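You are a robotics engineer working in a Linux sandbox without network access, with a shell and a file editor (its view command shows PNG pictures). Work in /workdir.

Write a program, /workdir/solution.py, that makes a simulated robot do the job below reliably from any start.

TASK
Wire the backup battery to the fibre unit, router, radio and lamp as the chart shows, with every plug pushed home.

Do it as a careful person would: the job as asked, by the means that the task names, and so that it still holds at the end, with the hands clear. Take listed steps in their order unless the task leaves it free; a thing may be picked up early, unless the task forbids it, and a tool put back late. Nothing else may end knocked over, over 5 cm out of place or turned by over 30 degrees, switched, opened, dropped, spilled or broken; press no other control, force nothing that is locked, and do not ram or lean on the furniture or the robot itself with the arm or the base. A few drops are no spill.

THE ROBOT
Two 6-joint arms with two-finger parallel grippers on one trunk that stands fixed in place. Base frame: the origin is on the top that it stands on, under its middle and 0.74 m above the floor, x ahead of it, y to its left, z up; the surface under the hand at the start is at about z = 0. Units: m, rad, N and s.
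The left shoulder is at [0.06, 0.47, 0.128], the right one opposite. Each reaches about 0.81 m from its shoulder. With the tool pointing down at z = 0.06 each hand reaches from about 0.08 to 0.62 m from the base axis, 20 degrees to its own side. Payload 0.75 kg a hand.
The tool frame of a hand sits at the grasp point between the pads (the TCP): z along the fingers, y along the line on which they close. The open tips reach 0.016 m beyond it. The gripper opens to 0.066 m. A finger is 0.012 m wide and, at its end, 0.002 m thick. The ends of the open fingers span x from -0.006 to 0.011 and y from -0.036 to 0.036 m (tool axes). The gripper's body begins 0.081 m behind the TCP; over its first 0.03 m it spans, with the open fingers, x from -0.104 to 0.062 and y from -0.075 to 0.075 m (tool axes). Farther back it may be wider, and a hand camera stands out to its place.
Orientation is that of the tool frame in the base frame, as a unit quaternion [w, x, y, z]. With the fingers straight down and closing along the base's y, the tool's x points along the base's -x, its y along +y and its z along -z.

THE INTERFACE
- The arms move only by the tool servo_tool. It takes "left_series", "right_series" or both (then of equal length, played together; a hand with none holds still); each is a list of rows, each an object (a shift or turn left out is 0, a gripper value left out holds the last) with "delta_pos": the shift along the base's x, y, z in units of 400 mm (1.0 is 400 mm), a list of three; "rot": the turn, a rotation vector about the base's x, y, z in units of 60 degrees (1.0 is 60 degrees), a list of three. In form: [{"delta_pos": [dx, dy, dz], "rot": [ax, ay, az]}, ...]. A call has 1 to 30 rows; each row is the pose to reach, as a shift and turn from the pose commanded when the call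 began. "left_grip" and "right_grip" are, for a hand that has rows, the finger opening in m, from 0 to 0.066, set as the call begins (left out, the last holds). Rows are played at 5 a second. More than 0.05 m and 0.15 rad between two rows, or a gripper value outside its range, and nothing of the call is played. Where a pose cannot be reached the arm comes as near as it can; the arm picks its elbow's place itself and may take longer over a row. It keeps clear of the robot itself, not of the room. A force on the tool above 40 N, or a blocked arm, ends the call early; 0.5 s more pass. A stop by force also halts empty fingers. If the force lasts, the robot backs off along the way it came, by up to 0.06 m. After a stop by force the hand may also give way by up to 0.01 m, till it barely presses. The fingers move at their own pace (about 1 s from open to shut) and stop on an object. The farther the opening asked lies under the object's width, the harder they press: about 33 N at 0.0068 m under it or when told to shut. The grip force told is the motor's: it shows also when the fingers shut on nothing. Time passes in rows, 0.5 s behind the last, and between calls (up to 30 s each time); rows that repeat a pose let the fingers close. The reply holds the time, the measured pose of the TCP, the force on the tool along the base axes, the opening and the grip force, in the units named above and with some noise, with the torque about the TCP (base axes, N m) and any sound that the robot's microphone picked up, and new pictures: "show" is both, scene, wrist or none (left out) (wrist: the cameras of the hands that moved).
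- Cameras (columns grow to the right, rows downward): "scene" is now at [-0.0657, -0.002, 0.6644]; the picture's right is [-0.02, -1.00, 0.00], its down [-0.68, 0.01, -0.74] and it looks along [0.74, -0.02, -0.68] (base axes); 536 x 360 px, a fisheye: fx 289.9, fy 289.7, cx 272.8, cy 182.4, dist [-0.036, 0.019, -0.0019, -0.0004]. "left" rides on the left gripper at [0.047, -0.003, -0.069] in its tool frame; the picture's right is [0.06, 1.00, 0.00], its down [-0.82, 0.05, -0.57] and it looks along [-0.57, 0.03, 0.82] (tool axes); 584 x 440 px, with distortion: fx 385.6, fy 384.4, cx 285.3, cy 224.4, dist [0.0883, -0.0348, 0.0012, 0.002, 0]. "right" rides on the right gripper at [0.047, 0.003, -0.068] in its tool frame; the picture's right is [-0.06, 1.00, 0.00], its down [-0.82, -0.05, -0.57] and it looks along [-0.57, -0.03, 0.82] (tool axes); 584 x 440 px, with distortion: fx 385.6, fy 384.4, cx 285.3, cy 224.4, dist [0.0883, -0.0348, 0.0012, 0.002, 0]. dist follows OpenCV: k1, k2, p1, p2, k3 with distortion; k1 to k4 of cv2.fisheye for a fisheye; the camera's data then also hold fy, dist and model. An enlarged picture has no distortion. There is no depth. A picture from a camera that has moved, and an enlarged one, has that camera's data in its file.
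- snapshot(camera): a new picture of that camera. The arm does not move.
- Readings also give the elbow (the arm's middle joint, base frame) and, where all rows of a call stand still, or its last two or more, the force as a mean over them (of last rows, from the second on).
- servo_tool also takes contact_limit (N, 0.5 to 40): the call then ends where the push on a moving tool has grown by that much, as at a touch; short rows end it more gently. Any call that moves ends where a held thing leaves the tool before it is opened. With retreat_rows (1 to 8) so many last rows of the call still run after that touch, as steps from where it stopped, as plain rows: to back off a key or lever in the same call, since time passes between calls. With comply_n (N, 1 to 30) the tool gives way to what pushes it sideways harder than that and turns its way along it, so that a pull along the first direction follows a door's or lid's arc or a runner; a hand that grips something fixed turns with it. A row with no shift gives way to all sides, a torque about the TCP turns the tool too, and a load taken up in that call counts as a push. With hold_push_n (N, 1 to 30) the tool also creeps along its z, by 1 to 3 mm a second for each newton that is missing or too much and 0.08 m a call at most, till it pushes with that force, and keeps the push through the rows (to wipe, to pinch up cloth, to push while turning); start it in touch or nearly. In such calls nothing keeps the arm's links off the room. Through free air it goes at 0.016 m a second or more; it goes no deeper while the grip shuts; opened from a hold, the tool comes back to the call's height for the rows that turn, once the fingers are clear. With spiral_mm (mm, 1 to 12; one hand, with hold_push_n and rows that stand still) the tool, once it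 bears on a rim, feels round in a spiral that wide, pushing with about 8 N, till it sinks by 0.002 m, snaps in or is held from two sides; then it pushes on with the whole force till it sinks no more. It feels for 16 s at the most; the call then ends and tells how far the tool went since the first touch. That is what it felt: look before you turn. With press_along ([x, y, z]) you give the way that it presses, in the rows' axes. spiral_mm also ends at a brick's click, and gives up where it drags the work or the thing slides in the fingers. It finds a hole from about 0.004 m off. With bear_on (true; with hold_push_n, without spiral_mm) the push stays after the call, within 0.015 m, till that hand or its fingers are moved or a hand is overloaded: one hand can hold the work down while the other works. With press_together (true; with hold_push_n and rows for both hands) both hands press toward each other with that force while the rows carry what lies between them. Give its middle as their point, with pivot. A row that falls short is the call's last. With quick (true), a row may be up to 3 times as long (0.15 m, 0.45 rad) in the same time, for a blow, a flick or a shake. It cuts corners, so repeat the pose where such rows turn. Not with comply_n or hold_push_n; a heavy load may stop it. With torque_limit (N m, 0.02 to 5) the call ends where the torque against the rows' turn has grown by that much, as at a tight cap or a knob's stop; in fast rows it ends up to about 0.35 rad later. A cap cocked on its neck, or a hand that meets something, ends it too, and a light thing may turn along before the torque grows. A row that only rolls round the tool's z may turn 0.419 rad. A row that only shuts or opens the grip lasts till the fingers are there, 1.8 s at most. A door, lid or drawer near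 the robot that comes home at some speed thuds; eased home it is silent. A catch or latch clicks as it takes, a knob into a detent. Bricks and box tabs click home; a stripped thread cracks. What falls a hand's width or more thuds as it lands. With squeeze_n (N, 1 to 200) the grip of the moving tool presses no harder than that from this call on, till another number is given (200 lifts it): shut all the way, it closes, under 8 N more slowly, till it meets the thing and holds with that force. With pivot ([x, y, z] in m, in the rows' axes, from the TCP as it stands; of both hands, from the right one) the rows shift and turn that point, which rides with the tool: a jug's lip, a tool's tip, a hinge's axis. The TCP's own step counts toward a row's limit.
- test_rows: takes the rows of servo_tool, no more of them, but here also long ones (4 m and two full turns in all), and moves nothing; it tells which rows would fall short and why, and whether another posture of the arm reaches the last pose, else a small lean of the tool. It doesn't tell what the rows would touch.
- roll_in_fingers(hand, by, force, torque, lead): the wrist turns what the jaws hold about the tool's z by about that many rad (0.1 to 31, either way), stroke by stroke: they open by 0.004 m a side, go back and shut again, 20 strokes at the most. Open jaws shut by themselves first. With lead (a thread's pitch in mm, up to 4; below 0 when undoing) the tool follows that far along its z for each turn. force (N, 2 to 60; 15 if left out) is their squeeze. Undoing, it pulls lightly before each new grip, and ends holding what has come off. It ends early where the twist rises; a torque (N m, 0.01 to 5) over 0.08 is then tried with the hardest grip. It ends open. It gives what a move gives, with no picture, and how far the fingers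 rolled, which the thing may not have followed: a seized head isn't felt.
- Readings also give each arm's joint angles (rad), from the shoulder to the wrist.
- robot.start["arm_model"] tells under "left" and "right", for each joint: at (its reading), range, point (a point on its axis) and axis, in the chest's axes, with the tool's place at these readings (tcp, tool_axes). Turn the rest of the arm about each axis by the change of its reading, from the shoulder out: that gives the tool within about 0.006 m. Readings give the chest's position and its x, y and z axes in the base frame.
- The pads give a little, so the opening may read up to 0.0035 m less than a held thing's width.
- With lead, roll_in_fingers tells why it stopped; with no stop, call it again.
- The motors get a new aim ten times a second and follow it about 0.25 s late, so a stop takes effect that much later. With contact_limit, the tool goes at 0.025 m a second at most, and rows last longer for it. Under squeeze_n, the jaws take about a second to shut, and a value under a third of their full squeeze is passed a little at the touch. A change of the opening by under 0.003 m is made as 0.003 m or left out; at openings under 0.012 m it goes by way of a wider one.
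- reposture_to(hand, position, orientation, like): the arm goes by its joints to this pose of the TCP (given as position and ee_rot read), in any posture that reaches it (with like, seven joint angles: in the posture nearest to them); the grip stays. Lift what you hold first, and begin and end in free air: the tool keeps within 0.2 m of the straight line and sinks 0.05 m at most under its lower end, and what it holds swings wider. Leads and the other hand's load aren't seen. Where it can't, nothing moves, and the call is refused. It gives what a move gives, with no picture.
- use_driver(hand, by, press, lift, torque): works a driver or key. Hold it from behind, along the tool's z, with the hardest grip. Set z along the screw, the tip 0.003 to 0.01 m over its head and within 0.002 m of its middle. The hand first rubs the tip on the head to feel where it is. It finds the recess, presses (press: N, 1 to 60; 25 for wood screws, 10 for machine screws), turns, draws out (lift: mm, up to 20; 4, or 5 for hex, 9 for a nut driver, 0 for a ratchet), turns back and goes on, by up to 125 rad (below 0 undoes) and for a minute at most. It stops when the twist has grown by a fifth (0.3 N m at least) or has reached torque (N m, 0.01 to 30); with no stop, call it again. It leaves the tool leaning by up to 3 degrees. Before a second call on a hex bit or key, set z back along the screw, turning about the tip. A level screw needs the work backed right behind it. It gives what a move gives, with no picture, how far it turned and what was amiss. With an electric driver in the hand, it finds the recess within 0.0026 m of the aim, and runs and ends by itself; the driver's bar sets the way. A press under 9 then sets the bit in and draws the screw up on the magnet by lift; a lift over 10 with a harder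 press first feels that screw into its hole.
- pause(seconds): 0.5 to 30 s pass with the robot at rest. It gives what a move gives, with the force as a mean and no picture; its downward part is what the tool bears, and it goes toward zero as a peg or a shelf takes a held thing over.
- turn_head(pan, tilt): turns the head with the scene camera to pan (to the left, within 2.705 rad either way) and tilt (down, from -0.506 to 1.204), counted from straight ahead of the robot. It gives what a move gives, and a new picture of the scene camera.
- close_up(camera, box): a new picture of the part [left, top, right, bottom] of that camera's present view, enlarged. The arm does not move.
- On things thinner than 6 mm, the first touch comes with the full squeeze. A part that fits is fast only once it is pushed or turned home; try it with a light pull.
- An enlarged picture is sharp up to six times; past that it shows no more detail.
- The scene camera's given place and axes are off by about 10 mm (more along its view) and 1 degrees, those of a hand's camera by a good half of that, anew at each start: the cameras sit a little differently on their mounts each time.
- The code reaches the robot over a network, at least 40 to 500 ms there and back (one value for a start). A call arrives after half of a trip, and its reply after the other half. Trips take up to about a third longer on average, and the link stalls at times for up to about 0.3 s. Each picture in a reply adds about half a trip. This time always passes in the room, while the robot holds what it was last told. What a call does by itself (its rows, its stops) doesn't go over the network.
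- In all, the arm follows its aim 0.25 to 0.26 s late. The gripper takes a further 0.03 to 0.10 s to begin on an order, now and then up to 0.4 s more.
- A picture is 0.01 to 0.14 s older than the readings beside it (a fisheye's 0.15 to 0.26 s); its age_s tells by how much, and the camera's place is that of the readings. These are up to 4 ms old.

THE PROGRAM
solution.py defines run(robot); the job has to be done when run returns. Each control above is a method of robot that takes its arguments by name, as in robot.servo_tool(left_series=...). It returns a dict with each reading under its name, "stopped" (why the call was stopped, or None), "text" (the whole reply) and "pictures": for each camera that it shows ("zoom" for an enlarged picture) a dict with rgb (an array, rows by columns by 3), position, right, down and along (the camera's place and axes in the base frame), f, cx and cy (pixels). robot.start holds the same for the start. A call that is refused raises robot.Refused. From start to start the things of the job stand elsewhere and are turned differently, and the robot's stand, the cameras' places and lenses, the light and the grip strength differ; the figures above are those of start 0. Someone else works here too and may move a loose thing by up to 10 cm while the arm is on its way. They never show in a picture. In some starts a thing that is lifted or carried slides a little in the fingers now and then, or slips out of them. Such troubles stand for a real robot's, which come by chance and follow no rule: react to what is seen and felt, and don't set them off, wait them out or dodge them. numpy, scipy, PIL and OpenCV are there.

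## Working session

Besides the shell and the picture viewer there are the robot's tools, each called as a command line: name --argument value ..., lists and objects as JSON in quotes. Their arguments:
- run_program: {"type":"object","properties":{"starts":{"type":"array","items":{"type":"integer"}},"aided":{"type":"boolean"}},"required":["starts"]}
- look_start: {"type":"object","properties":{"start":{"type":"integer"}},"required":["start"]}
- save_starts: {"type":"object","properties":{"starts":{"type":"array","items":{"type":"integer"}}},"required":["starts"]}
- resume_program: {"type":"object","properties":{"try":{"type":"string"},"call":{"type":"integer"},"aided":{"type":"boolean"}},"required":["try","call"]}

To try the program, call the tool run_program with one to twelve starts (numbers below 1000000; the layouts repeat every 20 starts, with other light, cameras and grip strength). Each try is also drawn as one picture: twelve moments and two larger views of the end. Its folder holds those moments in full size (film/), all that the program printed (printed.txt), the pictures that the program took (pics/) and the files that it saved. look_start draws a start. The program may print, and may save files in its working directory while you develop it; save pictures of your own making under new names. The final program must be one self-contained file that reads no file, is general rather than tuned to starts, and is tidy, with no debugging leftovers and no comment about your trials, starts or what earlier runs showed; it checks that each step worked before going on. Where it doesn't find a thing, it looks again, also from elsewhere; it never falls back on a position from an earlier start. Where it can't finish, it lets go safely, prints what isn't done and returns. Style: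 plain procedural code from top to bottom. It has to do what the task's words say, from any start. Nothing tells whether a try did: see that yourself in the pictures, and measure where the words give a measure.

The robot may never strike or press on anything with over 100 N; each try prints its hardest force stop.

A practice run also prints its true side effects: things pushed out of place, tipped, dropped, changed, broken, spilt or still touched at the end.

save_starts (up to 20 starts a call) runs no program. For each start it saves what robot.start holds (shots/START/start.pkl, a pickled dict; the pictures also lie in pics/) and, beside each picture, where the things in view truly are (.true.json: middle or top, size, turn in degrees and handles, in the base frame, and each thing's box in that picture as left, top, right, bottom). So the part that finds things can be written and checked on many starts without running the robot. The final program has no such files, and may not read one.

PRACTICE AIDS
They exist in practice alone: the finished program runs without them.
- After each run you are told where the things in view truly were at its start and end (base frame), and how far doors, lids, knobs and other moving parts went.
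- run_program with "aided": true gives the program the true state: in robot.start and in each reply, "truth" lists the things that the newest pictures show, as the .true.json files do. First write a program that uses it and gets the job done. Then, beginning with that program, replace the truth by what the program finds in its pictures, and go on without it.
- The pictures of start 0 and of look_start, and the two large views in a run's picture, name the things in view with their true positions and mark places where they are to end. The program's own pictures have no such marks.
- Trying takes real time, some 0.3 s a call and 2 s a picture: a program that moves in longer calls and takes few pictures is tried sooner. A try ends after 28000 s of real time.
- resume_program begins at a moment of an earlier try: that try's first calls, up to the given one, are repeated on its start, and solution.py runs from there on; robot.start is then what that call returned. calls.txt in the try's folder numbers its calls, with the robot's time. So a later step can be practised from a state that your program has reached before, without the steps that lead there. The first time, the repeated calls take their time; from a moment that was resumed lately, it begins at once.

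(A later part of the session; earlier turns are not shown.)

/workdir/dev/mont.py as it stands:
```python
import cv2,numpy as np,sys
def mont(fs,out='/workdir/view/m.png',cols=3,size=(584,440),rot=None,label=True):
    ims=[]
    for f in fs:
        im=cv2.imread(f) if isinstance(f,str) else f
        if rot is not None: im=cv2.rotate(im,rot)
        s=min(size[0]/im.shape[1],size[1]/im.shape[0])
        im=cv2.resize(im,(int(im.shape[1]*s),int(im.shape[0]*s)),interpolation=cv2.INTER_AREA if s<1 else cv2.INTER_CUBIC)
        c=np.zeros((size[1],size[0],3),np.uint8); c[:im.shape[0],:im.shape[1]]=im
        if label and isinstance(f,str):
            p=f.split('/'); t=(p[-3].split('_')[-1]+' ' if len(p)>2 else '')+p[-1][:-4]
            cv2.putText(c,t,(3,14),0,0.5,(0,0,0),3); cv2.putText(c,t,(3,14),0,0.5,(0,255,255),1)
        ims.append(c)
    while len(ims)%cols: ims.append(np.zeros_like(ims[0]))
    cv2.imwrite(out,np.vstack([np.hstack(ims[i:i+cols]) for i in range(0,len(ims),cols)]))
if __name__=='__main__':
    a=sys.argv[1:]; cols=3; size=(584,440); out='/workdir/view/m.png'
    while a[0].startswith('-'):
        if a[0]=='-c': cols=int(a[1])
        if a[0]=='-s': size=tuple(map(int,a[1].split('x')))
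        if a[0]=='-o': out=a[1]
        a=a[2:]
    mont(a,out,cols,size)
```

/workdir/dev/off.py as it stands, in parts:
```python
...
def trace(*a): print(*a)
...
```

```bash
cd /workdir && cat src/p7_pick.py
```

```text
# ---------------------------------------------------------------- picking plugs up and laying them down
# A grip is a hand with a facing (180 when the plug points away from the camera, else 0), a pitch and a roll.

PAD_MIDDLE = 0.004
PUSH_GRIP = -0.005
LOOSE_SHIFTS = (0.0, PUSH_GRIP, 0.004, -0.009, 0.008)
COLLAR_GRIP = -BODY / 2 - 0.009
LEANS = (0, 10, -10, 20, -20)
PITCHES, ROUND_ROLLS = range(-40, 31, 10), range(-30, 31, 10)
LOOK_HEIGHTS = (0.06, 0.025)
CARRY_HEIGHTS = (0.085, 0.12, 0.16, 0.2)
# Above this opening, the fingers hold a flat plug rolled, by two opposite edges.
ACROSS_CORNERS = 0.0174


def bearing_of(axes):
    return np.degrees(np.arctan2(axes[1, 0], axes[0, 0]))


def lying(kind, place, bearing):
    return SimpleNamespace(kind=kind, place=np.r_[place[:2], KINDS[kind].body[1] / 2], axes=turn(Z * np.radians(bearing)))


def on_edge(plug):
    return plug.kind != 'round' and abs(plug.axes[2, 1]) > 0.8


def grip_pose(plug, grip, shift=PUSH_GRIP):
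    """The tool pose that holds a plug this far ahead of its middle, the fingertips just off the table."""
    pitch = np.radians(grip.pitch)
    slope = np.clip(np.arcsin(plug.axes[2, 0]), -0.35, 0.35)
    axes = turn(Z * np.radians(bearing_of(plug.axes))) @ turn(-Y * slope) @ hand_axes(grip.facing, grip.pitch, grip.roll)
    depth = 0.016 - (KINDS[plug.kind].body[1] / 2 - 0.0004 - 0.005 * abs(np.sin(pitch))) / np.cos(pitch)
    return plug.place + plug.axes[:, 0] * shift - axes @ [PAD_MIDDLE, 0, depth], axes


def meets_plugs(job, place, axes):
    """Whether the open fingers, coming down to this pose, would meet a plug that sits in a socket."""
    points = [socket.place + X * ahead for socket in job.sockets.values() if socket.filled for ahead in (0.012, 0.025, 0.038)]
    return any(np.all(np.abs((point - place) @ axes[:, :2]) < (0.022, 0.036)) for point in points)


def can_take(job, plug, grip, slack):
    place, axes = grip_pose(plug, grip)
    return (feasible(job, grip.hand, place, axes, slack) and not meets_plugs(job, place, axes)
            and reachable(grip.hand, place - axes[:, 2] * 0.045, axes, slack - 0.005))


def turns_short_way(hand, first, second):
    """Whether the wrist gets from one pose to the other without winding the lead round the long way."""
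    midway = forward(hand, (inverse(hand, *first) + inverse(hand, *second)) / 2)[1]
    return midway[:2, 1] @ unit(first[1][:2, 1] + second[1][:2, 1] + 1e-9) > 0.5


def upright_grip(job, plug, hand, facing, slack, pitches, rolls, best_pitch=3):
    """The least leaning grip with this hand and facing that reaches the plug, or None."""
    for pitch, roll in sorted(product(pitches, rolls), key=lambda lean: np.hypot(lean[0] - best_pitch, 1.6 * lean[1])):
        grip = SimpleNamespace(hand=hand, facing=facing, pitch=pitch, roll=roll)
        if can_take(job, plug, grip, slack):
            return grip
    return None


def push_pose(job, socket, grip, gap, shift=PUSH_GRIP):
    """The tool pose that holds a plug with this grip, its tip at a gap from the socket."""
    place, axes = plug_before(altered(socket, axes=job.board.axes @ INWARDS), gap)
    place, axes = grip_pose(altered(socket, place=place, axes=axes), altered(grip, roll=grip.lean), shift)
    return place, job.tilt[grip.hand] @ axes


def joint_ways(jacobian, way):
    """Which way each joint turns when the tool moves along a way."""
    return np.sign(np.linalg.solve(jacobian, np.r_[way, 0, 0, 0]))


def stances(job, socket, shift, leans, hands=HANDS):
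    """The hands, pitches and sideways leans for a push into a socket; first those where least friction shows as force."""
    grips = [SimpleNamespace(hand=hand, facing=180, pitch=pitch, roll=0, lean=lean)
             for hand in hands for pitch in (10, 12, 14, 18, 22, 26, 30, 34) for lean in leans]
    for slack in (0.004, 0.0, -0.004, -0.008):
        found = [grip for grip in grips if all(feasible(job, grip.hand, *push_pose(job, socket, grip, gap, shift), slack)
                                               for gap in (-KINDS[socket.kind].length, 0.005))]
        if found:
            break
    for grip in found:
        jacobian = forward(grip.hand, inverse(grip.hand, *push_pose(job, socket, grip, 0.0, shift)))[2]
        friction = np.linalg.solve(jacobian.T, FRICTION * STIFFNESS * joint_ways(jacobian, -X))[:3]
        grip.cost = np.linalg.norm(1.5 * friction - 15 * X) + 0.4 * abs(grip.pitch - 18) + 0.2 * abs(grip.lean)
    return sorted(found, key=lambda grip: grip.cost)[:10]


def pushing_grip(job, plug, socket, slack):
    """A grip that takes the plug where it lies and can push it into the socket, or None."""
    for roll in LEANS if plug.kind == 'round' else (0, 8, -8):
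        for stance in socket.stances:
            grip = altered(stance, roll=roll)
            if can_take(job, plug, grip, slack) and turns_short_way(grip.hand, grip_pose(plug, grip),
                                                                    push_pose(job, socket, grip, 0)):
                return grip
    return None


def free_spots(job, plug, wanted):
    """Places on the table for a plug, first those near the wanted one and clear of the other leads."""
    _, table = look_down(job, wanted[1])
    others = (table.colours >= 0) & (table.colours != COLOURS.index(plug.colour))
    room = cv2.distanceTransform((~others).astype(np.uint8), cv2.DIST_L2, 3) / 1000
    spots = []
    for cell, free in zip(table.cells[::15, ::15].reshape(-1, 3), room[::15, ::15].ravel()):
        ahead, across, _ = (cell - job.board.place) @ job.board.axes
        if 0.07 < ahead < 0.23 and abs(across) < 0.52:
            spots.append((np.linalg.norm(cell[:2] - wanted[:2]) + 8 * max(0.0, 0.035 - free), cell))
    return [cell for _, cell in sorted(spots, key=lambda spot: spot[0])]


def loose_grips(job, plug, holds, slack, rolls):
    """The least leaning grip for each hand and facing, the best first; after setbacks the other facing gets its turn."""
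    grips = filter(None, [upright_grip(job, plug, hand, facing, slack, PITCHES, rolls) for hand, facing in holds])
    wanted = 180 * (job.setbacks // 2 % 2)
    return sorted(grips, key=lambda grip: np.hypot(grip.pitch, 1.6 * grip.roll) + 6 * (grip.facing != wanted))


def plan_lay(job, plug, grips, spots, turn_by, rolls):
    """The first spot where one of the grips can lay the plug down, so turned; gives that grip, the plug and the grip there."""
    for cell, grip in product(spots, grips):
        laid = lying(plug.kind, cell, bearing_of(plug.axes) + turn_by)
        pitches = [pitch for pitch in PITCHES if abs(pitch - grip.pitch) <= 20]
        put = upright_grip(job, laid, grip.hand, grip.facing, 0.0, pitches, rolls, grip.pitch)
        if put and turns_short_way(grip.hand, grip_pose(plug, grip), grip_pose(laid, put)):
            # Taken with the pitch that it is laid down with, the plug comes down level.
            alike = altered(grip, pitch=put.pitch)
            return alike if can_take(job, plug, alike, 0.012) else grip, laid, put
    return None


def plan_shift(job, plug, holds, spots, turn_by):
    """Choose a grip, one of the spots and the grip to lay the plug down there, turned as far as the wrist allows."""
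    for slack, share in ((0.012, 1.0), (0.012, 0.6), (0.0, 1.0), (0.012, 0.3), (0.0, 0.5), (0.0, 0.0)):
        # The fingers roll a flat plug with them, and too far rolled it ends on its edge.
        rolls = ROUND_ROLLS if plug.kind == 'round' else LEANS[:3] if slack else LEANS
        plan = plan_lay(job, plug, loose_grips(job, plug, holds, slack, rolls), spots, share * turn_by, rolls)
        if plan:
            return plan
    raise Setback('the %s plug lies out of reach' % plug.colour)


def seen_from(table, plug):
    """How far each cell of the map lies ahead of a plug's middle, and to its left."""
    return np.moveaxis((table.cells - plug.place) @ turn(Z * np.radians(bearing_of(plug.axes))), -1, 0)[:2]


def stretch_of(table, lead, plug, place, radius):
    """The stretch of a lead that lies round a place, as if it were a round plug that points roughly like this one."""
    cells = table.cells[lead & (np.linalg.norm(table.cells[..., :2] - place[:2], axis=-1) < radius)]
    if not len(cells):
        raise Setback('a lead is no longer where it was')
    way = np.linalg.svd(cells - cells.mean(0), full_matrices=False)[2][0]
    way = way * np.copysign(1, way @ plug.axes[:, 0])
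    return lying('round', cells.mean(0), np.degrees(np.arctan2(way[1], way[0])))


def lead_against(job, table, plug, rather):
    """Where to take a loose lead that lies on or beside a plug, if there is one, and which way to move it off."""
    along, across = seen_from(table, plug)
    ring, near = np.hypot(along, across), (np.abs(along) < 0.012) & (np.abs(across) < KINDS[plug.kind].body[0] / 2 + 0.006)
    taken = [plug.colour] + [socket.colour for socket in job.sockets.values() if socket.filled]
    for colour in [colour for colour in MIX if colour not in taken]:
        own = (table.colours == COLOURS.index(colour)).astype(np.uint8)
        pieces = cv2.connectedComponents(cv2.dilate(own, np.ones((7, 7))))[1] * own
        counts = np.bincount(pieces[near & (own > 0)], minlength=1)
        lead = pieces == counts.argmax()
        cord = lead & (cv2.morphologyEx(own, cv2.MORPH_OPEN, np.ones((8, 8))) == 0)
        free = (table.colours < 0) | (cv2.dilate(cord.astype(np.uint8), np.ones((5, 5))) > 0)
        room = cv2.distanceTransform(cv2.medianBlur(free.astype(np.uint8), 3), cv2.DIST_L2, 3) / 1000
        fit_to_take = cord & (ring > 0.033) & (room > 0.007) & ((along > 0) | (np.abs(across) > 0.014))
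        worth = np.where(fit_to_take, np.minimum(room, 0.016) - 0.3 * ring + 0.1 * along, -1)
        if counts.max() > 25 and fit_to_take.any():
            beside = stretch_of(table, lead, plug, plug.place, 0.025)
            away = beside.axes[:, 1] * np.sign((beside.place - plug.place + 0.006 * rather) @ beside.axes[:, 1])
            return stretch_of(table, cord, plug, table.cells.reshape(-1, 3)[worth.argmax()], 0.012), away
    return None, None


def cluttered(table, plug, shift, within):
    """How much of the other leads lies this near to the plug's left and right sides, where the fingers would come down."""
    along, across = seen_from(table, plug)
    beside = np.abs(across) - KINDS[plug.kind].body[0] / 2
    other = (table.colours >= 0) & (table.colours != COLOURS.index(plug.colour))
    near = other & (np.abs(along - shift) < 0.007) & (beside > 0.0005) & (beside < within)
    return np.array([np.sum(near & (across > 0)), np.sum(near & (across < 0))])


def clear_landing(job, table, plug, grip, shift):
    """The first place from this shift towards a plug's tip where both its sides are free; else the shift itself."""
    for landing in shift + np.array([0.0, 0.007, 0.013, 0.019]):
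        pose = grip_pose(plug, grip, landing)
        if cluttered(table, plug, landing, 0.009).sum() < 6 and feasible(job, grip.hand, *pose, -0.004) and not meets_plugs(job, *pose):
            return landing
    return shift


def rolled_like(axes, model):
    across = unit(np.cross(np.cross(axes[:, 0], model[:, 1]), axes[:, 0]))
    return np.c_[axes[:, 0], across, np.cross(axes[:, 0], across)]


def in_tool(view, plug):
    """A plug's pose, and its tip, in the frame of the tool that carries the camera."""
    place, axes = (plug.place - view.tool[0]) @ view.tool[1], view.tool[1].T @ plug.axes
    tip = place + axes[:, 0] * (BODY / 2 + KINDS[plug.kind].length)
    return altered(plug, place=place, axes=axes, tip=tip)


def held_now(job, hand, plug):
    """Look at the plug between the fingers; gives its pose in the tool's frame."""
    view = close_up(job, hand, placed(plug.place + box(*[(-0.017, 0.017)] * 2, [0.0]), *tool_pose(job, hand)))
    half = KINDS[plug.kind].body[0] / 2
    pads = [placed(box((-0.004, 0.010), (side * (half - 0.002), side * (half + 0.003)), (0.0105, 0.011)), *view.tool)
            for side in (1, -1)]
    place, axes = placed(plug.place, *view.tool), view.tool[1] @ plug.axes
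    spread = [0.003, 0.002, 0.003, 0.2 if plug.kind == 'round' else 0.03, 0.15, 0.05]
    fit = max((fit_plug(view, plug.colour, plug.kind, place, axes @ turn(X * roll), spread, pads, (8, 6, 4, 3))
               for roll in ((0.0, 0.2) if plug.kind == 'round' else (0.0,))), key=lambda candidate: candidate.share)
    for pitch in (0.0, 0.2, -0.2) if fit.share < 0.8 else ():
        tilted = axes @ turn(Y * pitch)
        _, slid = slide_shape(view, [(plug_body(plug.kind), MIX[plug.colour])], place, tilted, 0.007, 40, (-0.002, 0.002), pads)
        fit = max(fit, fit_plug(view, plug.colour, plug.kind, slid, tilted, spread, pads, (16, 12, 8, 5, 3)),
                  key=lambda candidate: candidate.share)
    if plug.kind == 'round':
        fit.axes = rolled_like(fit.axes, axes)
    elif fit.share < 0.9 and opening(job, hand) > ACROSS_CORNERS:
        spread[3] = 0.15
        fit = max([fit] + [fit_plug(view, plug.colour, plug.kind, place, axes @ turn(X * roll), spread, pads)
                           for roll in (0.3, -0.3, 0.6, -0.6)], key=lambda candidate: candidate.share)
    fit = in_tool(view, fit)
    trace('held', fit.share, fit.place * 1000, fit.tip * 1000, np.degrees(turn_vector(fit.axes @ np.diag([-1, 1, -1.]))), opening(job, hand))
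    if fit.share < 0.55 or abs(fit.place[1]) > 0.003:
        raise Setback('the %s plug is not between the fingers' % plug.colour)
    return fit


def rolled_to_meet(job, plug, grip):
    """The grip, rolled as far as the arm can to meet the sides of a flat plug that does not lie level."""
    roll = np.degrees(np.arctan(plug.axes[2, 1] / plug.axes[2, 2])) * np.cos(np.radians(grip.facing))
    if plug.kind == 'round' or plug.share < 0.9 or abs(roll - grip.roll) < 12:
        return grip
    grips = [altered(grip, roll=roll) for roll in np.linspace(np.clip(roll, -30, 30), grip.roll, 5)]
    return next((grip for grip in grips if can_take(job, plug, grip, 0.0)), grip)


def carry_cord(job, stretch, take, laid, put, level, by_way_of=()):
    """Pinch a stretch of a lead where the table has this level, and lay it down elsewhere."""
    hand, (place, axes), (end, end_axes) = take.hand, grip_pose(stretch, take, 0.0), grip_pose(laid, put, 0.0)
    place[2] += level - 0.003
    trace('move lead', stretch.place, bearing_of(stretch.axes), laid.place, vars(take), vars(put))
    move(job, hand, (place - axes[:, 2] * 0.035, axes), pace=0.015, grip=0.022)
    nudge(job, hand, place - axes[:, 2] * 0.016, axes)
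    move(job, hand, (place, axes), pace=0.004)
    job.holding = 'loose'
    set_grip(job, hand, 0.0)
    trace(' lead held', opening(job, hand), (tool_pose(job, hand)[0] - place) * 1000)
    move(job, hand, (place + Z * 0.022, axes), *((point, end_axes) for point in (*by_way_of, end + Z * 0.018, end + Z * 0.005)),
         pace=0.008)
    let_go(job, hand, 0.022)


def move_lead_off(job, grip, table, plug, rather):
    """Take a loose lead that lies against a plug and lay it a little way off; gives whether there was one to move."""
    stretch, away = lead_against(job, table, plug, rather)
    take = stretch and upright_grip(job, stretch, grip.hand, grip.facing, 0.0, PITCHES, LEANS)
    for way in (0.055, 0.04, 0.025) if take else ():
        laid = altered(stretch, place=stretch.place + way * away)
        put = upright_grip(job, laid, grip.hand, grip.facing, 0.0, PITCHES, ROUND_ROLLS)
        if put and (laid.place - job.board.place) @ job.board.axes[:, 0] < TABLE_FRONT - 0.015:
            carry_cord(job, stretch, take, laid, put, min(plug.place[2] - KINDS[plug.kind].body[1] / 2, 0.002))
            return True
    return False


def hover(job, plug, grip):
    """Hold the hand over a plug; gives the map round it."""
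    hand, (place, axes) = grip.hand, grip_pose(plug, grip)
    travel(job, hand, place + axes @ [0.0 if grip.facing else 0.012, 0, -LOOK_HEIGHTS[0]], axes, grip=0.05)
    return table_map(job, hand, snapshot(job, hand), plug.place, (0.06, 0.06), job.level[hand] if grip.facing else 0.0)


def look_closely(job, plug, grip):
    """Gives the map round a plug, and the plug as seen from just above."""
    table = hover(job, plug, grip)
    guesses = [altered(guess, axes=plug.axes) for guess in plug_guesses(table, plug.colour)
               if abs(guess.axes[:, 0] @ plug.axes[:, 0]) > 0.8]
    for guess in guesses[:1] + [plug]:
        seen = recognise_plug(job, grip.hand, guess, plug.colour, [plug.kind])
        if seen:
            return table, seen
    raise Setback('the %s plug is no longer where it was' % plug.colour)


def pick_up(job, plug, grip, shifts, firmly=False):
    """Take a plug off the table, where its sides are free; gives the pose it should have in the tool's frame."""
    hand, width = grip.hand, KINDS[plug.kind].body[0]
    table, seen = look_closely(job, plug, grip)
    # A lead that lies on top may be wound round the plug's own, so it is tried to either side.
    for rather in (X, -X):
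        if not move_lead_off(job, grip, table, seen, unit(rather + 0.7 * plug.axes[:, 0])):
            break
        for _ in range(2):
            plug.place = seen.place
            table, seen = look_closely(job, plug, grip)
            if np.linalg.norm(seen.place - plug.place) < 0.02:
                break
    if firmly:
        grip = rolled_to_meet(job, seen, grip)
    shifts = [shift for shift in np.roll(shifts, job.setbacks) if feasible(job, hand, *grip_pose(seen, grip, shift), -0.004)]
    shift = min(shifts, key=lambda shift: cluttered(table, seen, shift, 0.009).sum() // 6, default=0.0)
    landing = clear_landing(job, table, seen, grip, shift)
    crowded = cluttered(table, seen, landing, 0.003).sum() >= 6
    trace('pick', plug.colour, plug.kind, vars(grip), seen.place, bearing_of(seen.axes), shift, cluttered(table, seen, shift, 0.009), cluttered(table, seen, shift, 0.003), 'SWEEP %.3f' % landing if landing > shift else '')
    if not shifts or seen.axes[:, 0] @ plug.axes[:, 0] < 0.5 or (firmly and (crowded or on_edge(seen))):
        job.glimpsed = seen
        raise Setback('the %s plug cannot be taken this way' % plug.colour)
    # Where another lead is near, the finger comes down close to the plug and wedges the two apart.
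    left, right = np.where(cluttered(table, seen, landing, 0.009) < 8, 0.0055, 0.0012)
    aside = heading(bearing_of(seen.axes) + 90) * (left - right) / 2
    place, axes = grip_pose(seen, grip, landing)
    nudge(job, hand, place + aside - axes[:, 2] * LOOK_HEIGHTS[1], axes)
    nearer = recognise_plug(job, hand, seen, plug.colour, [plug.kind])
    if nearer and nearer.axes[:, 0] @ seen.axes[:, 0] > 0.5:
        seen = nearer
    place, axes = grip_pose(seen, grip, shift)
    ahead = heading(bearing_of(seen.axes))
    set_grip(job, hand, width + left + right)
    nudge(job, hand, place + aside + ahead * (landing - shift) - axes[:, 2] * 0.014, axes)
    if landing > shift:
        # The open fingers sweep a lead that crosses the plug back off its body.
        move(job, hand, *((place + ahead * way + Z * 0.001, axes) for way in (landing - shift, -0.005)), pace=0.003)
    move(job, hand, (place + aside + Z * (0.002 if crowded else -0.001 if firmly else 0.0), axes), pace=0.004)
    trace(' down', (tool_pose(job, hand)[0] - place) @ axes * 1000, place[2])
    if firmly and (place - tool_pose(job, hand)[0]) @ axes[:, 2] > 0.005:
        raise Setback('the fingers do not get down beside the %s plug' % plug.colour)
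    job.holding = 'loose'
    set_grip(job, hand, 0.0)
    least = KINDS[plug.kind].body[0 if firmly else 1] - 0.004
    if least < opening(job, hand) < width + (0.0025 if firmly else 0.004):
        lifted = place + Z * 0.035 + X * max(0.0, job.board.place[0] + 0.06 - place[0]), axes
        move(job, hand, (place + Z * 0.015, axes), lifted, pace=0.008)
        if opening(job, hand) > least:
            seen.place, seen.axes = (seen.place - place) @ axes * [1, 0, 1], hand_axes(grip.facing, grip.pitch).T
            return seen
    raise Setback('the fingers missed the %s plug' % plug.colour)


def let_go(job, hand, width=0.032):
    """Open the fingers and draw them straight back."""
    set_grip(job, hand, width)
    job.holding = None
    place, axes = tool_pose(job, hand)
    move(job, hand, (place - axes[:, 2] * 0.03, axes), pace=0.008)
    renew_command(job, hand)


def plan_tip_over(job, plug, grips, spots, slant):
    """A grip, and the poses that lay down a flat plug that stands on its edge, rolled this way; or None."""
    bearing = bearing_of(plug.axes)
    bearings = sorted(bearing + np.arange(-90, 91, 30), key=lambda turned: abs(wrap(turned - 180)))
    for farthest, turned, cell, grip in product((120, 90, 60), bearings, spots[::4], grips):
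        # It is rolled past level in the air for its lead to follow, and then let go at a slant.
        steps = [(0, 0.12), (farthest / 2, 0.13), (farthest, 0.14), (70, 0.08), (50, 0.03), (50, 0.009)]
        laid, side, poses = lying(plug.kind, cell, turned), -slant if grip.facing else slant, []
        for roll, height in steps[::-1]:
            place, axes = grip_pose(laid, altered(grip, pitch=0, roll=roll * side), 0.0)
            if not feasible(job, grip.hand, place + Z * height, axes):
                break
            poses.insert(0, (place + Z * height, axes))
        if len(poses) == len(steps) and turns_short_way(grip.hand, grip_pose(plug, grip), poses[0]):
            return grip, poses
    return None


def tip_over(job, plug, socket, grip, spots):
    """Lay down flat a plug that is held by its broad sides; gives whether there was room for it."""
    for slant in socket.slants:
        plan = plan_tip_over(job, plug, [grip], spots, slant)
        if plan:
            # The twist in the lead may let it fall to one side only, so next time the other side comes first.
            hand, poses, socket.slants = grip.hand, plan[1], [-slant]
            trace('tip over', poses[-1][0], slant, np.degrees(np.arccos(-poses[2][1][2, 2])))
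            travel(job, hand, *poses[0], heights=CARRY_HEIGHTS, pace=0.02)
            move(job, hand, *poses[1:-1], pace=0.015)
            move(job, hand, poses[-1], pace=0.006)
            let_go(job, hand, opening(job, hand) + 0.016)
            socket.lies = poses[-1][0][1]
            return True
    socket.slants = [socket.slants[0], -socket.slants[0]]
    return False


def shift_plug(job, plug, socket, spots, turn_by, by_way_of=None):
    """Lay a socket's plug down at one of the spots, turned; gives it as laid, or None if it had to be tipped over instead."""
    holds, socket.laid = list(product(HANDS, (0, 180))), None
    tipping = on_edge(plug) and plan_tip_over(job, plug, loose_grips(job, plug, holds, 0.0, LEANS), spots, socket.slants[0])
    grip, laid, put = plan_shift(job, plug, [(tipping[0].hand, tipping[0].facing)] if tipping else holds, spots, turn_by)
    trace('shift', plug.place, bearing_of(plug.axes), 'to', laid.place, bearing_of(laid.axes), vars(put))
    pick_up(job, plug, grip, LOOSE_SHIFTS)
    hand, (place, axes) = grip.hand, grip_pose(laid, put, 0.0)
    if plug.kind != 'round' and opening(job, hand) < 0.013 and tip_over(job, plug, socket, grip, spots):
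        return None
    if by_way_of is not None:
        # A plug that is turned high over the table twists its lead, so it comes down first.
        travel(job, hand, by_way_of, tool_pose(job, hand)[1], heights=CARRY_HEIGHTS, pace=0.02)
        move(job, hand, (np.r_[by_way_of[:2], 0.07], tool_pose(job, hand)[1]), pace=0.02)
    # The plug comes in tip first, so that its lead trails straight behind it and does not swing it round.
    behind = [place - laid.axes[:, 0] * run + Z * (0.02 + 0.2 * run) for run in (0.15, 0.12, 0.09, 0.06, 0.03, 0.0)]
    behind = next((point for point in behind if feasible(job, hand, point, lean_to_reach(job, hand, point, axes), -0.001)
                   and np.linalg.norm(wrist_offset(hand, point, axes)) < REACH + 0.06), behind[-1])
    trace(' trail', behind, place)
    if by_way_of is None:
        travel(job, hand, behind, axes, heights=CARRY_HEIGHTS, pace=0.02)
    move(job, hand, (behind, axes), (place + Z * 0.015, axes), pace=0.015)
    move(job, hand, (place + Z * 0.002, axes), pace=0.006)
    let_go(job, hand, opening(job, hand) + 0.016)
    socket.lies = laid.place[1]
    return laid
```

```bash
cd /workdir && ls -d runs/076* && for d in runs/076*10*; do grep -an "inspect lamp" -A2 $d/trace.txt | cut -c1-220 | tail -40; done
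```

```text
runs/076_start10
runs/076_start11
runs/076_start12
runs/076_start13
runs/076_start14
runs/076_start15
runs/076_start16
runs/076_start17
runs/076_start18
runs/076_start19
419:685 1198 inspect lamp {'hand': 'left', 'facing': 180, 'pitch': 18, 'roll': 0, 'lean': 10, 'cost': np.float64(31.242260921038536)} 0.9634 [18.72 2.512 -1.177] [0.006 -3.133 -0.2276]
420-686 1198  sight 0.629 miss [18.72 -1.008 -4.651] gap -1.658 [0.005 -3.133 -0.2278] at [322 370.5 51.92] [-4.903 -1.207 -2.214] F [3.7 -1 3.1]
421:688 1201 inspect lamp {'hand': 'left', 'facing': 180, 'pitch': 18, 'roll': 0, 'lean': 10, 'cost': np.float64(31.242260921038536)} 0.9614 [19.51 3.051 -1.073] [0.013 -2.722 -0.5409]
422-689 1201  sight 0.587 miss [19.51 -1.221 -6.004] gap -1.707 [0.011 -2.722 -0.5407] at [322 369.8 53.44] [-4.903 -1.207 -2.215] F [-0.7 -0.2 -7.1]
423-691 1205 look left 0.3737 []
--
462:781 1394 inspect lamp {'hand': 'left', 'facing': 180, 'pitch': 18, 'roll': 0, 'lean': 10, 'cost': np.float64(31.242260921038536)} 0.9669 [18.91 2.546 -1.19] [0.010 -2.907 -0.3991]
463-782 1394  sight 0.6106 miss [18.91 -1.067 -5.333] gap -1.398 [0.008 -2.907 -0.3989] at [322 370.4 52.6] [-4.903 -1.207 -2.215] F [-0.4 -0.5 2.2]
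464:784 1397 inspect lamp {'hand': 'left', 'facing': 180, 'pitch': 18, 'roll': 0, 'lean': 10, 'cost': np.float64(31.242260921038536)} 0.9517 [19.45 3.188 -1.028] [0.012 -2.31 -0.5927]
465-785 1397  sight 0.5035 miss [19.45 -2.189 -6.395] gap -1.585 [0.011 -2.31 -0.5923] at [321.9 368.8 53.97] [-4.903 -1.207 -2.215] F [0.1 -0.1 -5.2]
466-787 1402 look left 0.3737 []
--
505:877 1590 inspect lamp {'hand': 'left', 'facing': 180, 'pitch': 18, 'roll': 0, 'lean': 10, 'cost': np.float64(31.242260921038536)} 0.9523 [18.83 2.393 -1.04] [0.009 -2.861 -0.3426]
506-878 1590  sight 0.6118 miss [18.83 -0.8957 -4.986] gap -1.621 [0.008 -2.861 -0.3428] at [322 370.7 52.37] [-4.902 -1.208 -2.214] F [0.4 -0.2 3.3]
507:880 1592 inspect lamp {'hand': 'left', 'facing': 180, 'pitch': 18, 'roll': 0, 'lean': 10, 'cost': np.float64(31.242260921038536)} 0.9507 [19.05 3.134 -1.013] [0.013 -2.255 -0.6695]
508-881 1592  sight 0.5812 miss [19.05 -1.081 -6.072] gap -1.516 [0.011 -2.255 -0.6689] at [322 369.9 53.56] [-4.904 -1.207 -2.215] F [0.8 1 -5.5]
509-883 1597 look left 0.3737 []
--
548:973 1783 inspect lamp {'hand': 'left', 'facing': 180, 'pitch': 18, 'roll': 0, 'lean': 10, 'cost': np.float64(31.242260921038536)} 0.9547 [18.53 2.424 -0.8616] [0.009 -2.765 -0.3755]
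549-974 1783  sight 0.6239 miss [18.53 -0.9963 -4.887] gap -1.519 [0.008 -2.765 -0.3756] at [322 370.6 52.46] [-4.903 -1.207 -2.214] F [1.4 -1.9 4]
550:976 1786 inspect lamp {'hand': 'left', 'facing': 180, 'pitch': 18, 'roll': 0, 'lean': 10, 'cost': np.float64(31.242260921038536)} 0.9487 [19.19 3.15 -0.7876] [0.011 -2.273 -0.5416]
551-977 1786  sight 0.5785 miss [19.19 -1.031 -6.103] gap -1.563 [0.009 -2.273 -0.5413] at [321.9 370 53.81] [-4.903 -1.207 -2.215] F [0.000 0.6 -5.7]
552-979 1791 look left 0.3737 []
--
591:1069 1978 inspect lamp {'hand': 'left', 'facing': 180, 'pitch': 18, 'roll': 0, 'lean': 10, 'cost': np.float64(31.242260921038536)} 0.9649 [18.91 2.735 -0.7185] [0.008 -3.043 -0.3184]
592-1070 1978  sight 0.6147 miss [18.91 -0.9504 -4.993] gap -1.681 [0.007 -3.043 -0.3182] at [322 370.4 52.73] [-4.903 -1.207 -2.215] F [1.2 -0.9 3.1]
593:1072 1981 inspect lamp {'hand': 'left', 'facing': 180, 'pitch': 18, 'roll': 0, 'lean': 10, 'cost': np.float64(31.242260921038536)} 0.9493 [19.51 3.38 -1.011] [0.012 -2.487 -0.5744]
594-1073 1981  sight 0.5733 miss [19.51 -1.046 -6.233] gap -1.638 [0.010 -2.486 -0.5739] at [321.9 369.7 53.74] [-4.904 -1.207 -2.215] F [-0.8 -0.1 -5.4]
595-1075 1986 look left 0.3737 []
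```

```bash
cd /workdir && cat dev/t71.py; cat dev/pc.py
```

```text
import sys,glob,re
want=sys.argv[1]
for pat in sys.argv[2:]:
  for d in sorted(glob.glob('/workdir/runs/%s*'%pat)):
    s=None; out={}; gap=0
    for l in open(d+'/trace.txt',errors='ignore'):
        m=re.search(r'== connect (.*) [\d.]+$',l)
        if m: s=m[1]
        m=re.search(r' sight .* gap (\S+) \[(\S+) (\S+) (\S+)\]',l)
        if m:
            gap=float(m[1]); pit=float(m[3]); yaw=float(m[4])
            if insp: out.setdefault(s,[]).append('I%.1f(%.0f,%.0f)'%(gap,pit,yaw))
        insp=' inspect ' in l
        m=re.search(r' drive (\d+)',l)
        if m and int(m[1])>5: out.setdefault(s,[]).append('%s:%.1f'%(m[1],gap))
        if 'HEARD' in l: out.setdefault(s,[]).append('*')
        m=re.search(r'  behind (\d+)',l)
        if m and int(m[1])>6: out.setdefault(s,[]).append('b'+m[1])
        if 'press stopped' in l: out.setdefault(s,[]).append('X' if 'blocked' in l else 'F')
    for k,v in out.items():
        if re.match(want,k): print(d[-3:],k,' '.join(v)[:170])
# pc.py [-c n] [-s WxH] RUN:call,call ...   montage by call number
import sys,os,cv2
sys.path.insert(0,'/workdir/dev')
from pv import listing
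from mont import mont
a=sys.argv[1:]; cols=4; size=(438,330)
while a[0].startswith('-'):
    if a[0]=='-c': cols=int(a[1])
    if a[0]=='-s': size=tuple(map(int,a[1].split('x')))
    a=a[2:]
ims=[]
for x in a:
    run,cs=x.split(':'); L=listing(run)
    for c in cs.split(','):
        if '-' in c: lo,hi=map(int,c.split('-')); sel=[l for l in L if lo<=l[1]<=hi]
        else: sel=[min(L,key=lambda l:abs(l[1]-int(c)))]
        for t,c,f in sel:
            im=cv2.resize(cv2.imread(f),size,interpolation=cv2.INTER_AREA); s='%s c%d'%(run,c)
            cv2.putText(im,s,(3,14),0,0.5,(0,0,0),3); cv2.putText(im,s,(3,14),0,0.5,(0,255,255),1); ims.append(im)
if os.path.exists('/workdir/view/m.png'): os.remove('/workdir/view/m.png')
mont(ims,cols=cols,size=size)
```

```bash
cd /workdir && sed -n 385,420p runs/076_start10/trace.txt | cut -c1-200; python3 dev/pc.py -c 3 -s 584x440 076_start10:677,685,686,688,689,670
```

```text
634 1112 == connect lamp 1112
636 1118 look left 0.53 [[0.4134 0.516 1.6]]
637 1118 recognise orange round 1.602 0.9957 lead 0.3084 [0.4135 0.5145 0.006] bearing 109.4 tilt [-0.4031 -3.626] 0.006 0
641 1130 recognise orange round 1.233 0.9921 lead 1.233 [0.4218 0.5076 0.004] bearing 109.6 tilt [-3.472 -0.040] 0.006 0
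641 1130 pick orange round {'hand': 'left', 'facing': 180, 'pitch': 18, 'roll': 0, 'lean': -20, 'cost': np.float64(32.912459813554065)} [0.4225 0.5045 0.008] 109.6 -0.005 [0 0] [0 0] 
643 1133 recognise orange round 1.226 0.9926 lead 1.226 [0.4236 0.5102 0.004] bearing 109.9 tilt [-3.031 -0.6023] 0.006 0
646 1140  down [0.5378 -0.2438 1.226] 0.021
649 1144 held 0.9901 [-5.933 -0.1196 17.31] [-28.17 -0.3611 24.27] [0.090 17.38 0.5893] 0.011
651 1150 held 0.9573 [-6.058 -0.1421 17.56] [-28.33 -0.534 24.39] [20 17.05 -2.03] 0.011
652 1150  hole 0.8523
652 1150  sight 0.9915 miss [-28.59 -0.2692 -1.074] gap 41.1 [-1.824 -2.854 -1.251] at [322.6 374.1 48.45] [-5.195 -0.6541 -2.448] F [1.7 0.1 3]
654 1152  hole 0.8627
654 1152  sight 0.9685 miss [-30.35 -1.259 0.994] gap 38 [-1.69 -2.375 -0.8279] at [322.1 374.1 48.32] [-5.217 -0.9035 -2.443] F [7.9 -0.9 -4.7]
656 1155  hole 0.8628
656 1155  sight 0.9441 miss [-23.78 0.002 0.6458] gap 31.83 [0.3049 0.028 0.035] at [322.2 373.7 48.16] [-4.902 -1.208 -2.215] F [11 -1 -2.5]
657 1155 held 0.9664 [-6.063 -0.1357 17.55] [-28.34 -0.4587 24.36] [19.97 16.96 -2.186] 0.011
659 1158  sight 0.9183 miss [-16.87 -0.079 0.1428] gap 25.93 [0.2125 -0.11 0.3189] at [321.4 373.4 48.2] [-4.901 -1.211 -2.213] F [9.9 0.1 -1.8]
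661 1161  sight 0.9115 miss [-11.78 -0.2782 0.7193] gap 19.83 [0.032 -0.020 -0.018] at [321.4 373.1 48.06] [-4.901 -1.212 -2.212] F [9.3 -0.1 -2.2]
663 1164  sight 0.933 miss [-7.151 -0.5184 0.2791] gap 15.99 [0.024 -0.071 -0.2036] at [321.4 372.7 48.35] [-4.901 -1.213 -2.211] F [9.5 0.6 -1.7]
665 1166  sight 0.9407 miss [-4.119 -0.7377 0.7773] gap 12.13 [-0.022 0.1787 -0.1867] at [321.4 372.5 48.29] [-4.9 -1.213 -2.21] F [10.1 0.5 -2.6]
667 1169 held 0.9646 [-5.858 -0.065 17.41] [-27.94 -0.2809 24.84] [19.89 18.5 -2.722] 0.011
668 1169  sight 0.9447 miss [0.6273 0.1296 -0.2983] gap 8.898 [-0.041 1.581 0.6501] at [321.4 372.3 48.16] [-4.9 -1.214 -2.209] F [10.9 -0.3 -1.4]
668 1169 drive 2 [0.000 0.000] False slid 0.2377
670 1172 held 0.9764 [-5.975 -0.1759 17.2] [-28.09 -0.3153 24.53] [19.86 18.21 -2.86] 0.011
671 1172  sight 0.9899 miss [4.13 0.3442 -0.6334] gap 5.982 [-0.2581 1.044 0.8355] at [321.4 372.4 48.46] [-4.897 -1.213 -2.208] F [15 1.1 -0.7]
671 1172 drive 5 [0.2294 -0.5793] True slid 0.1866
672 1174 HEARD servo_tool snap
673 1174 held 0.9826 [-5.821 -0.098 17.02] [-28.12 -0.3958 23.76] [19.95 16.77 -2.213] 0.011
674 1174  sight 0.9446 miss [8.469 0.052 0.2906] gap 0.5015 [-0.1734 -0.7145 0.067] at [320.4 371.9 47.8] [-4.896 -1.213 -2.207] F [20.9 -0.3 -0.2]
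674 1174 drive 8 [0.5407 -1.199] True slid 0.3885
676 1177 held 0.9792 [-1.942 -0.070 15.9] [-24.12 -0.3401 23.02] [19.91 17.74 -2.45] 0.011
677 1177  sight 0.9883 miss [9.307 0.1991 -0.1868] gap 0.1934 [-0.1213 0.4531 0.4476] at [320.8 371.9 47.98] [-4.894 -1.214 -2.206] F [29.4 -0.3 0.3]
677 1177 drive 11 [0.5407 -1.199] True slid 4.426
681 1185 == connect lamp 1185
685 1198 inspect lamp {'hand': 'left', 'facing': 180, 'pitch': 18, 'roll': 0, 'lean': 10, 'cost': np.float64(31.242260921038536)} 0.9634 [18.72 2.512 -1.177] [0.006 -3.133 -0.2276]
686 1198  sight 0.629 miss [18.72 -1.008 -4.651] gap -1.658 [0.005 -3.133 -0.2278] at [322 370.5 51.92] [-4.903 -1.207 -2.214] F [3.7 -1 3.1]
```

View /workdir/view/m.png

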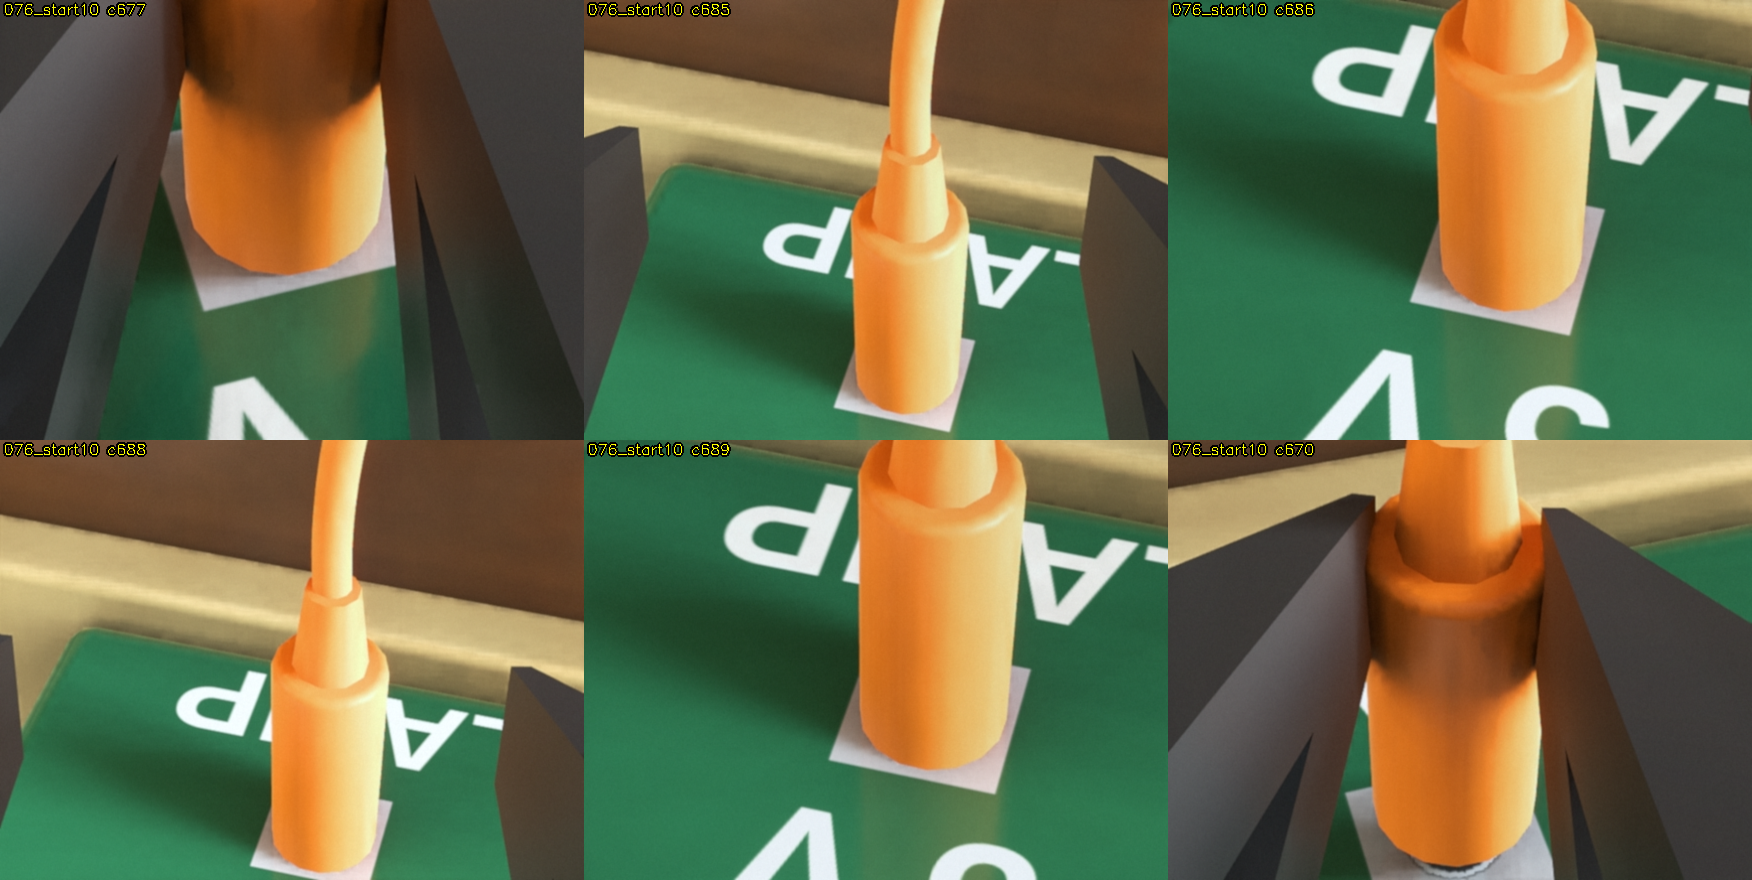

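```bash
cd /workdir && cat > dev/t77.py <<'E'
import sys,glob,re,numpy as np
rows=[]
for pat in sys.argv[1:]:
  for d in sorted(glob.glob('/workdir/runs/%s*'%pat)):
    prev=None
    for l in open(d+'/trace.txt',errors='ignore'):
        m=re.search(r'^(\d+) \d+ inspect (.*?) \{.*\} (\S+) \[(\S+) (\S+) (\S+)\]',l)
        if m: prev=m; continue
        m=re.search(r' sight (\S+) miss \[(\S+) (\S+) (\S+)\] gap (\S+) \[(\S+) (\S+) (\S+)\]',l)
        if m and prev:
            rows.append((d[-11:],prev[1],prev[2],float(prev[3]),[float(prev[k]) for k in (4,5,6)],[float(m[k]) for k in range(1,9)]))
            prev=None
        elif 'retake' not in l: prev=None
print(len(rows))
for r in rows:
    sh,mx,my,mz,gap=r[5][:5]
    if abs(mz)>2.5 or sh<0.6 or gap<-1.0 or abs(my)>1.2: print(r[0],r[1],r[2],r[3],r[4],r[5])
E
python3 dev/t77.py 076 067 | cut -c1-150 | grep -v "start10 .* lamp" | head -70
```

```text
418
076_start10 633 USB B 0.9795 [10.64, 2.235, -0.2827] [0.5918, 10.64, -0.2464, -1.082, -0.347, -0.004, 1.119, 0.0]
076_start10 778 USB B 0.9776 [10.83, 2.362, -0.094] [0.5905, 10.83, -0.2499, -1.055, -0.2911, -0.007, -1.429, 0.2328]
076_start10 874 USB B 0.9771 [10.6, 2.468, -0.067] [0.5915, 10.6, 0.1011, -0.9034, -0.2458, -0.004, -1.296, 0.176]
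076_start10 970 USB B 0.9793 [10.77, 2.6, -0.2119] [0.5936, 10.77, -0.3142, -1.011, -0.2825, -0.007, -1.417, 0.1837]
076_start10 1066 USB B 0.9773 [10.57, 2.587, -0.4393] [0.5935, 10.57, -0.2843, -0.8518, -0.2781, -0.007, -1.46, 0.2189]
076_start13 122 12 V 0.9695 [12.63, -0.8399, -2.048] [0.8086, 12.63, -0.6606, -2.863, 0.1591, 0.001, 0.9306, 0.1769]
076_start13 278 router 0.9686 [7.374, -1.35, -3.104] [0.7687, 7.374, -0.2613, -2.859, 4.552, -0.073, 6.381, -1.337]
076_start13 298 router 0.9605 [8.082, -1.415, -3.28] [0.8452, 8.08, -0.2994, -2.781, 4.55, 0.011, -0.4139, -2.875]
076_start13 317 router 0.9538 [11.69, -1.545, -2.944] [0.7282, 11.69, -0.418, -2.959, 0.8064, -0.065, 2.373, -3.2]
076_start13 823 12 V 0.9648 [12.24, -0.826, -1.722] [0.8075, 12.24, -0.6698, -2.597, 0.2098, -0.0, 0.043, -0.3573]
076_start13 826 router 0.9621 [11.24, -1.534, -2.748] [0.7223, 11.24, -0.1717, -2.891, 1.254, -0.004, 1.225, -0.5134]
076_start14 208 router 0.9687 [14.56, 0.3301, -2.67] [0.6429, 14.56, 0.2829, -4.627, 0.2154, 0.011, 2.833, 0.4991]
076_start14 211 router 0.982 [15.22, -0.076, -2.597] [0.6397, 15.22, -0.2378, -5.644, 0.049, 0.019, 2.726, 0.705]
076_start14 745 router 0.9678 [14.33, -0.016, -2.365] [0.6465, 14.32, 0.1898, -4.53, 0.152, 0.009, 2.624, 0.3705]
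076_start14 748 router 0.8629 [15.54, -0.082, -0.922] [0.6059, 15.54, -0.2964, -3.805, -1.806, -0.006, -1.198, 0.7406]
076_start14 754 fibre unit 0.9581 [12.53, -0.5939, -1.281] [0.6569, 12.53, 0.096, -2.539, 0.058, 0.002, 0.7978, 0.109]
076_start15 429 USB A 0.9611 [4.674, 0.4725, 2.755] [0.6268, 4.674, -0.6529, 2.836, 0.1875, 0.024, 1.591, 1.551]
076_start15 685 USB A 0.9605 [4.993, 0.1543, 2.447] [0.6442, 4.993, -0.6449, 2.737, 0.4463, 0.017, -1.381, -1.207]
076_start16 122 12 V 0.871 [11.39, 1.355, -1.028] [0.9404, 11.39, 0.006, -0.393, -1.494, 0.002, -0.382, -0.3154]
076_start16 197 router 0.8513 [9.591, 0.1179, 1.043] [0.9355, 9.594, 0.087, 1.178, -1.546, 0.007, -2.186, -0.459]
076_start16 336 fibre unit 0.9726 [4.02, 0.6278, 2.349] [0.6338, 4.02, 0.7478, 3.735, 0.429, -0.002, -0.1889, -0.5289]
076_start16 719 router 0.8413 [10.2, 0.1134, 1.177] [0.9509, 10.2, 0.096, 1.279, -1.992, 0.034, -4.531, -0.9067]
076_start16 725 fibre unit 0.9678 [4.355, 1.193, 2.028] [0.7472, 4.355, 0.055, 3.826, 0.3604, -0.001, -0.3317, -0.546]
076_start16 735 radio 0.7831 [3.127, -0.9315, -3.983] [0.9113, 3.129, 0.2495, -4.01, 9.208, -0.6755, -4.702, 16.39]
076_start16 738 radio 0.6378 [5.449, -2.368, -6.791] [0.8614, 5.445, -0.6062, -6.827, 9.227, 0.1138, 1.036, 12.78]
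076_start16 825 fibre unit 0.961 [4.059, 1.126, 2.074] [0.7451, 4.059, 0.028, 3.893, 0.3991, -0.002, -0.2927, -0.477]
076_start16 835 radio 0.7622 [3.698, -0.3519, -4.49] [0.9116, 3.7, 0.3647, -4.284, 9.155, -0.8203, -5.587, 16.73]
076_start16 838 radio 0.5209 [18.11, -4.626, -5.143] [0.8897, 18.11, -3.095, -4.969, -4.994, 0.024, -2.119, -1.275]
076_start16 927 fibre unit 0.9637 [4.008, 0.6073, 2.249] [0.7296, 4.008, 0.6804, 4.016, 0.3665, -0.001, -0.4107, -0.4668]
076_start16 930 fibre unit 0.9689 [3.457, 1.514, 1.932] [0.7122, 3.457, 0.6447, 4.984, 0.2765, -0.001, -0.281, -0.5928]
076_start16 1006 radio 0.7864 [3.401, -0.5928, -4.257] [0.9067, 3.404, 0.3739, -4.018, 9.209, -0.8426, -5.745, 16.74]
076_start16 1009 radio 0.7883 [3.674, -0.8776, -4.405] [0.8977, 3.674, 0.3605, -4.286, 8.786, -0.8272, -5.647, 16.63]
076_start16 1098 fibre unit 0.9775 [4.215, 1.103, 2.079] [0.5916, 4.215, 0.8298, 3.956, 0.368, -0.002, -0.1455, -0.5402]
076_start16 1108 radio 0.7837 [3.289, -0.7006, -4.016] [0.9124, 3.292, 0.2576, -3.953, 9.167, -0.8, -5.551, 16.44]
076_start16 1123 radio 0.5249 [16.36, -4.23, -5.922] [0.8947, 16.36, -2.565, -5.516, -3.468, 0.046, 7.307, 0.7171]
076_start16 1151 radio 0.5179 [16.78, -3.24, -3.83] [0.9516, 16.78, -2.439, -3.548, -5.057, -0.005, -0.4996, 1.355]
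076_start16 1154 radio 0.5111 [16.05, -4.045, -5.185] [0.8828, 16.05, -2.307, -5.16, -3.553, 0.077, 6.987, 1.255]
076_start17 195 router 0.85 [10.31, 0.022, 1.393] [0.992, 10.31, -0.044, 1.064, -2.027, 0.017, -3.367, -0.6183]
67_start160 205 router 0.8212 [10.3, 1.004, 0.5337] [0.9881, 10.31, -0.004, 0.9115, -1.167, 0.017, -3.225, -0.6971]
67_start161 737 radio 0.6531 [3.097, -0.3715, 6.716] [0.9072, 3.092, -0.9083, 6.083, -3.819, -0.1029, -7.595, 1.611]
67_start161 740 radio 0.7371 [13.0, 1.021, -1.776] [0.8668, 12.99, 0.3644, -2.223, -4.45, 0.078, 4.06, 2.118]
67_start162 854 lamp 0.9334 [12.45, 0.7696, -1.233] [0.6306, 12.45, -0.13, -2.663, -0.25, -0.003, 0.1508, -0.336]
67_start163 181 12 V 0.9655 [13.49, 0.8377, -1.923] [0.6917, 13.49, 1.147, -3.193, -0.2707, -0.001, -0.2048, 0.6253]
67_start163 340 9 V 0.9722 [12.6, -1.235, -1.604] [0.9107, 12.6, -1.266, -2.628, -0.1776, -0.008, 0.8887, -1.082]
67_start163 651 USB B 0.9776 [10.94, -0.1135, 0.6665] [0.5961, 10.94, -0.3162, -1.177, -0.5058, -0.006, 0.1869, -0.2849]
67_start163 739 9 V 0.9746 [12.2, -1.082, -1.422] [0.9017, 12.2, -1.32, -2.411, 0.5884, 0.018, -1.133, -1.787]
67_start165 200 router 0.8568 [11.1, -0.5019, 1.146] [0.9358, 11.09, 0.008, 0.4189, -1.246, 0.001, -3.434, -0.036]
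67_start168 194 router 0.8278 [10.05, -0.5815, 1.361] [0.9927, 10.04, 0.013, 1.019, -1.175, 0.012, -2.824, -0.5147]
```

```bash
cd /workdir && python3 dev/pc.py -c 4 -s 438x330 076_start16:735,738,1108,1123,1151,197,719,122 076_start17:195 067_start161:737,740 076_start13:826
```

```text
Traceback (most recent call last):
  File "/workdir/dev/pc.py", line 16, in <module>
    else: sel=[min(L,key=lambda l:abs(l[1]-int(c)))]
               ~~~^^^^^^^^^^^^^^^^^^^^^^^^^^^^^^^^^
ValueError: min() iterable argument is empty
```

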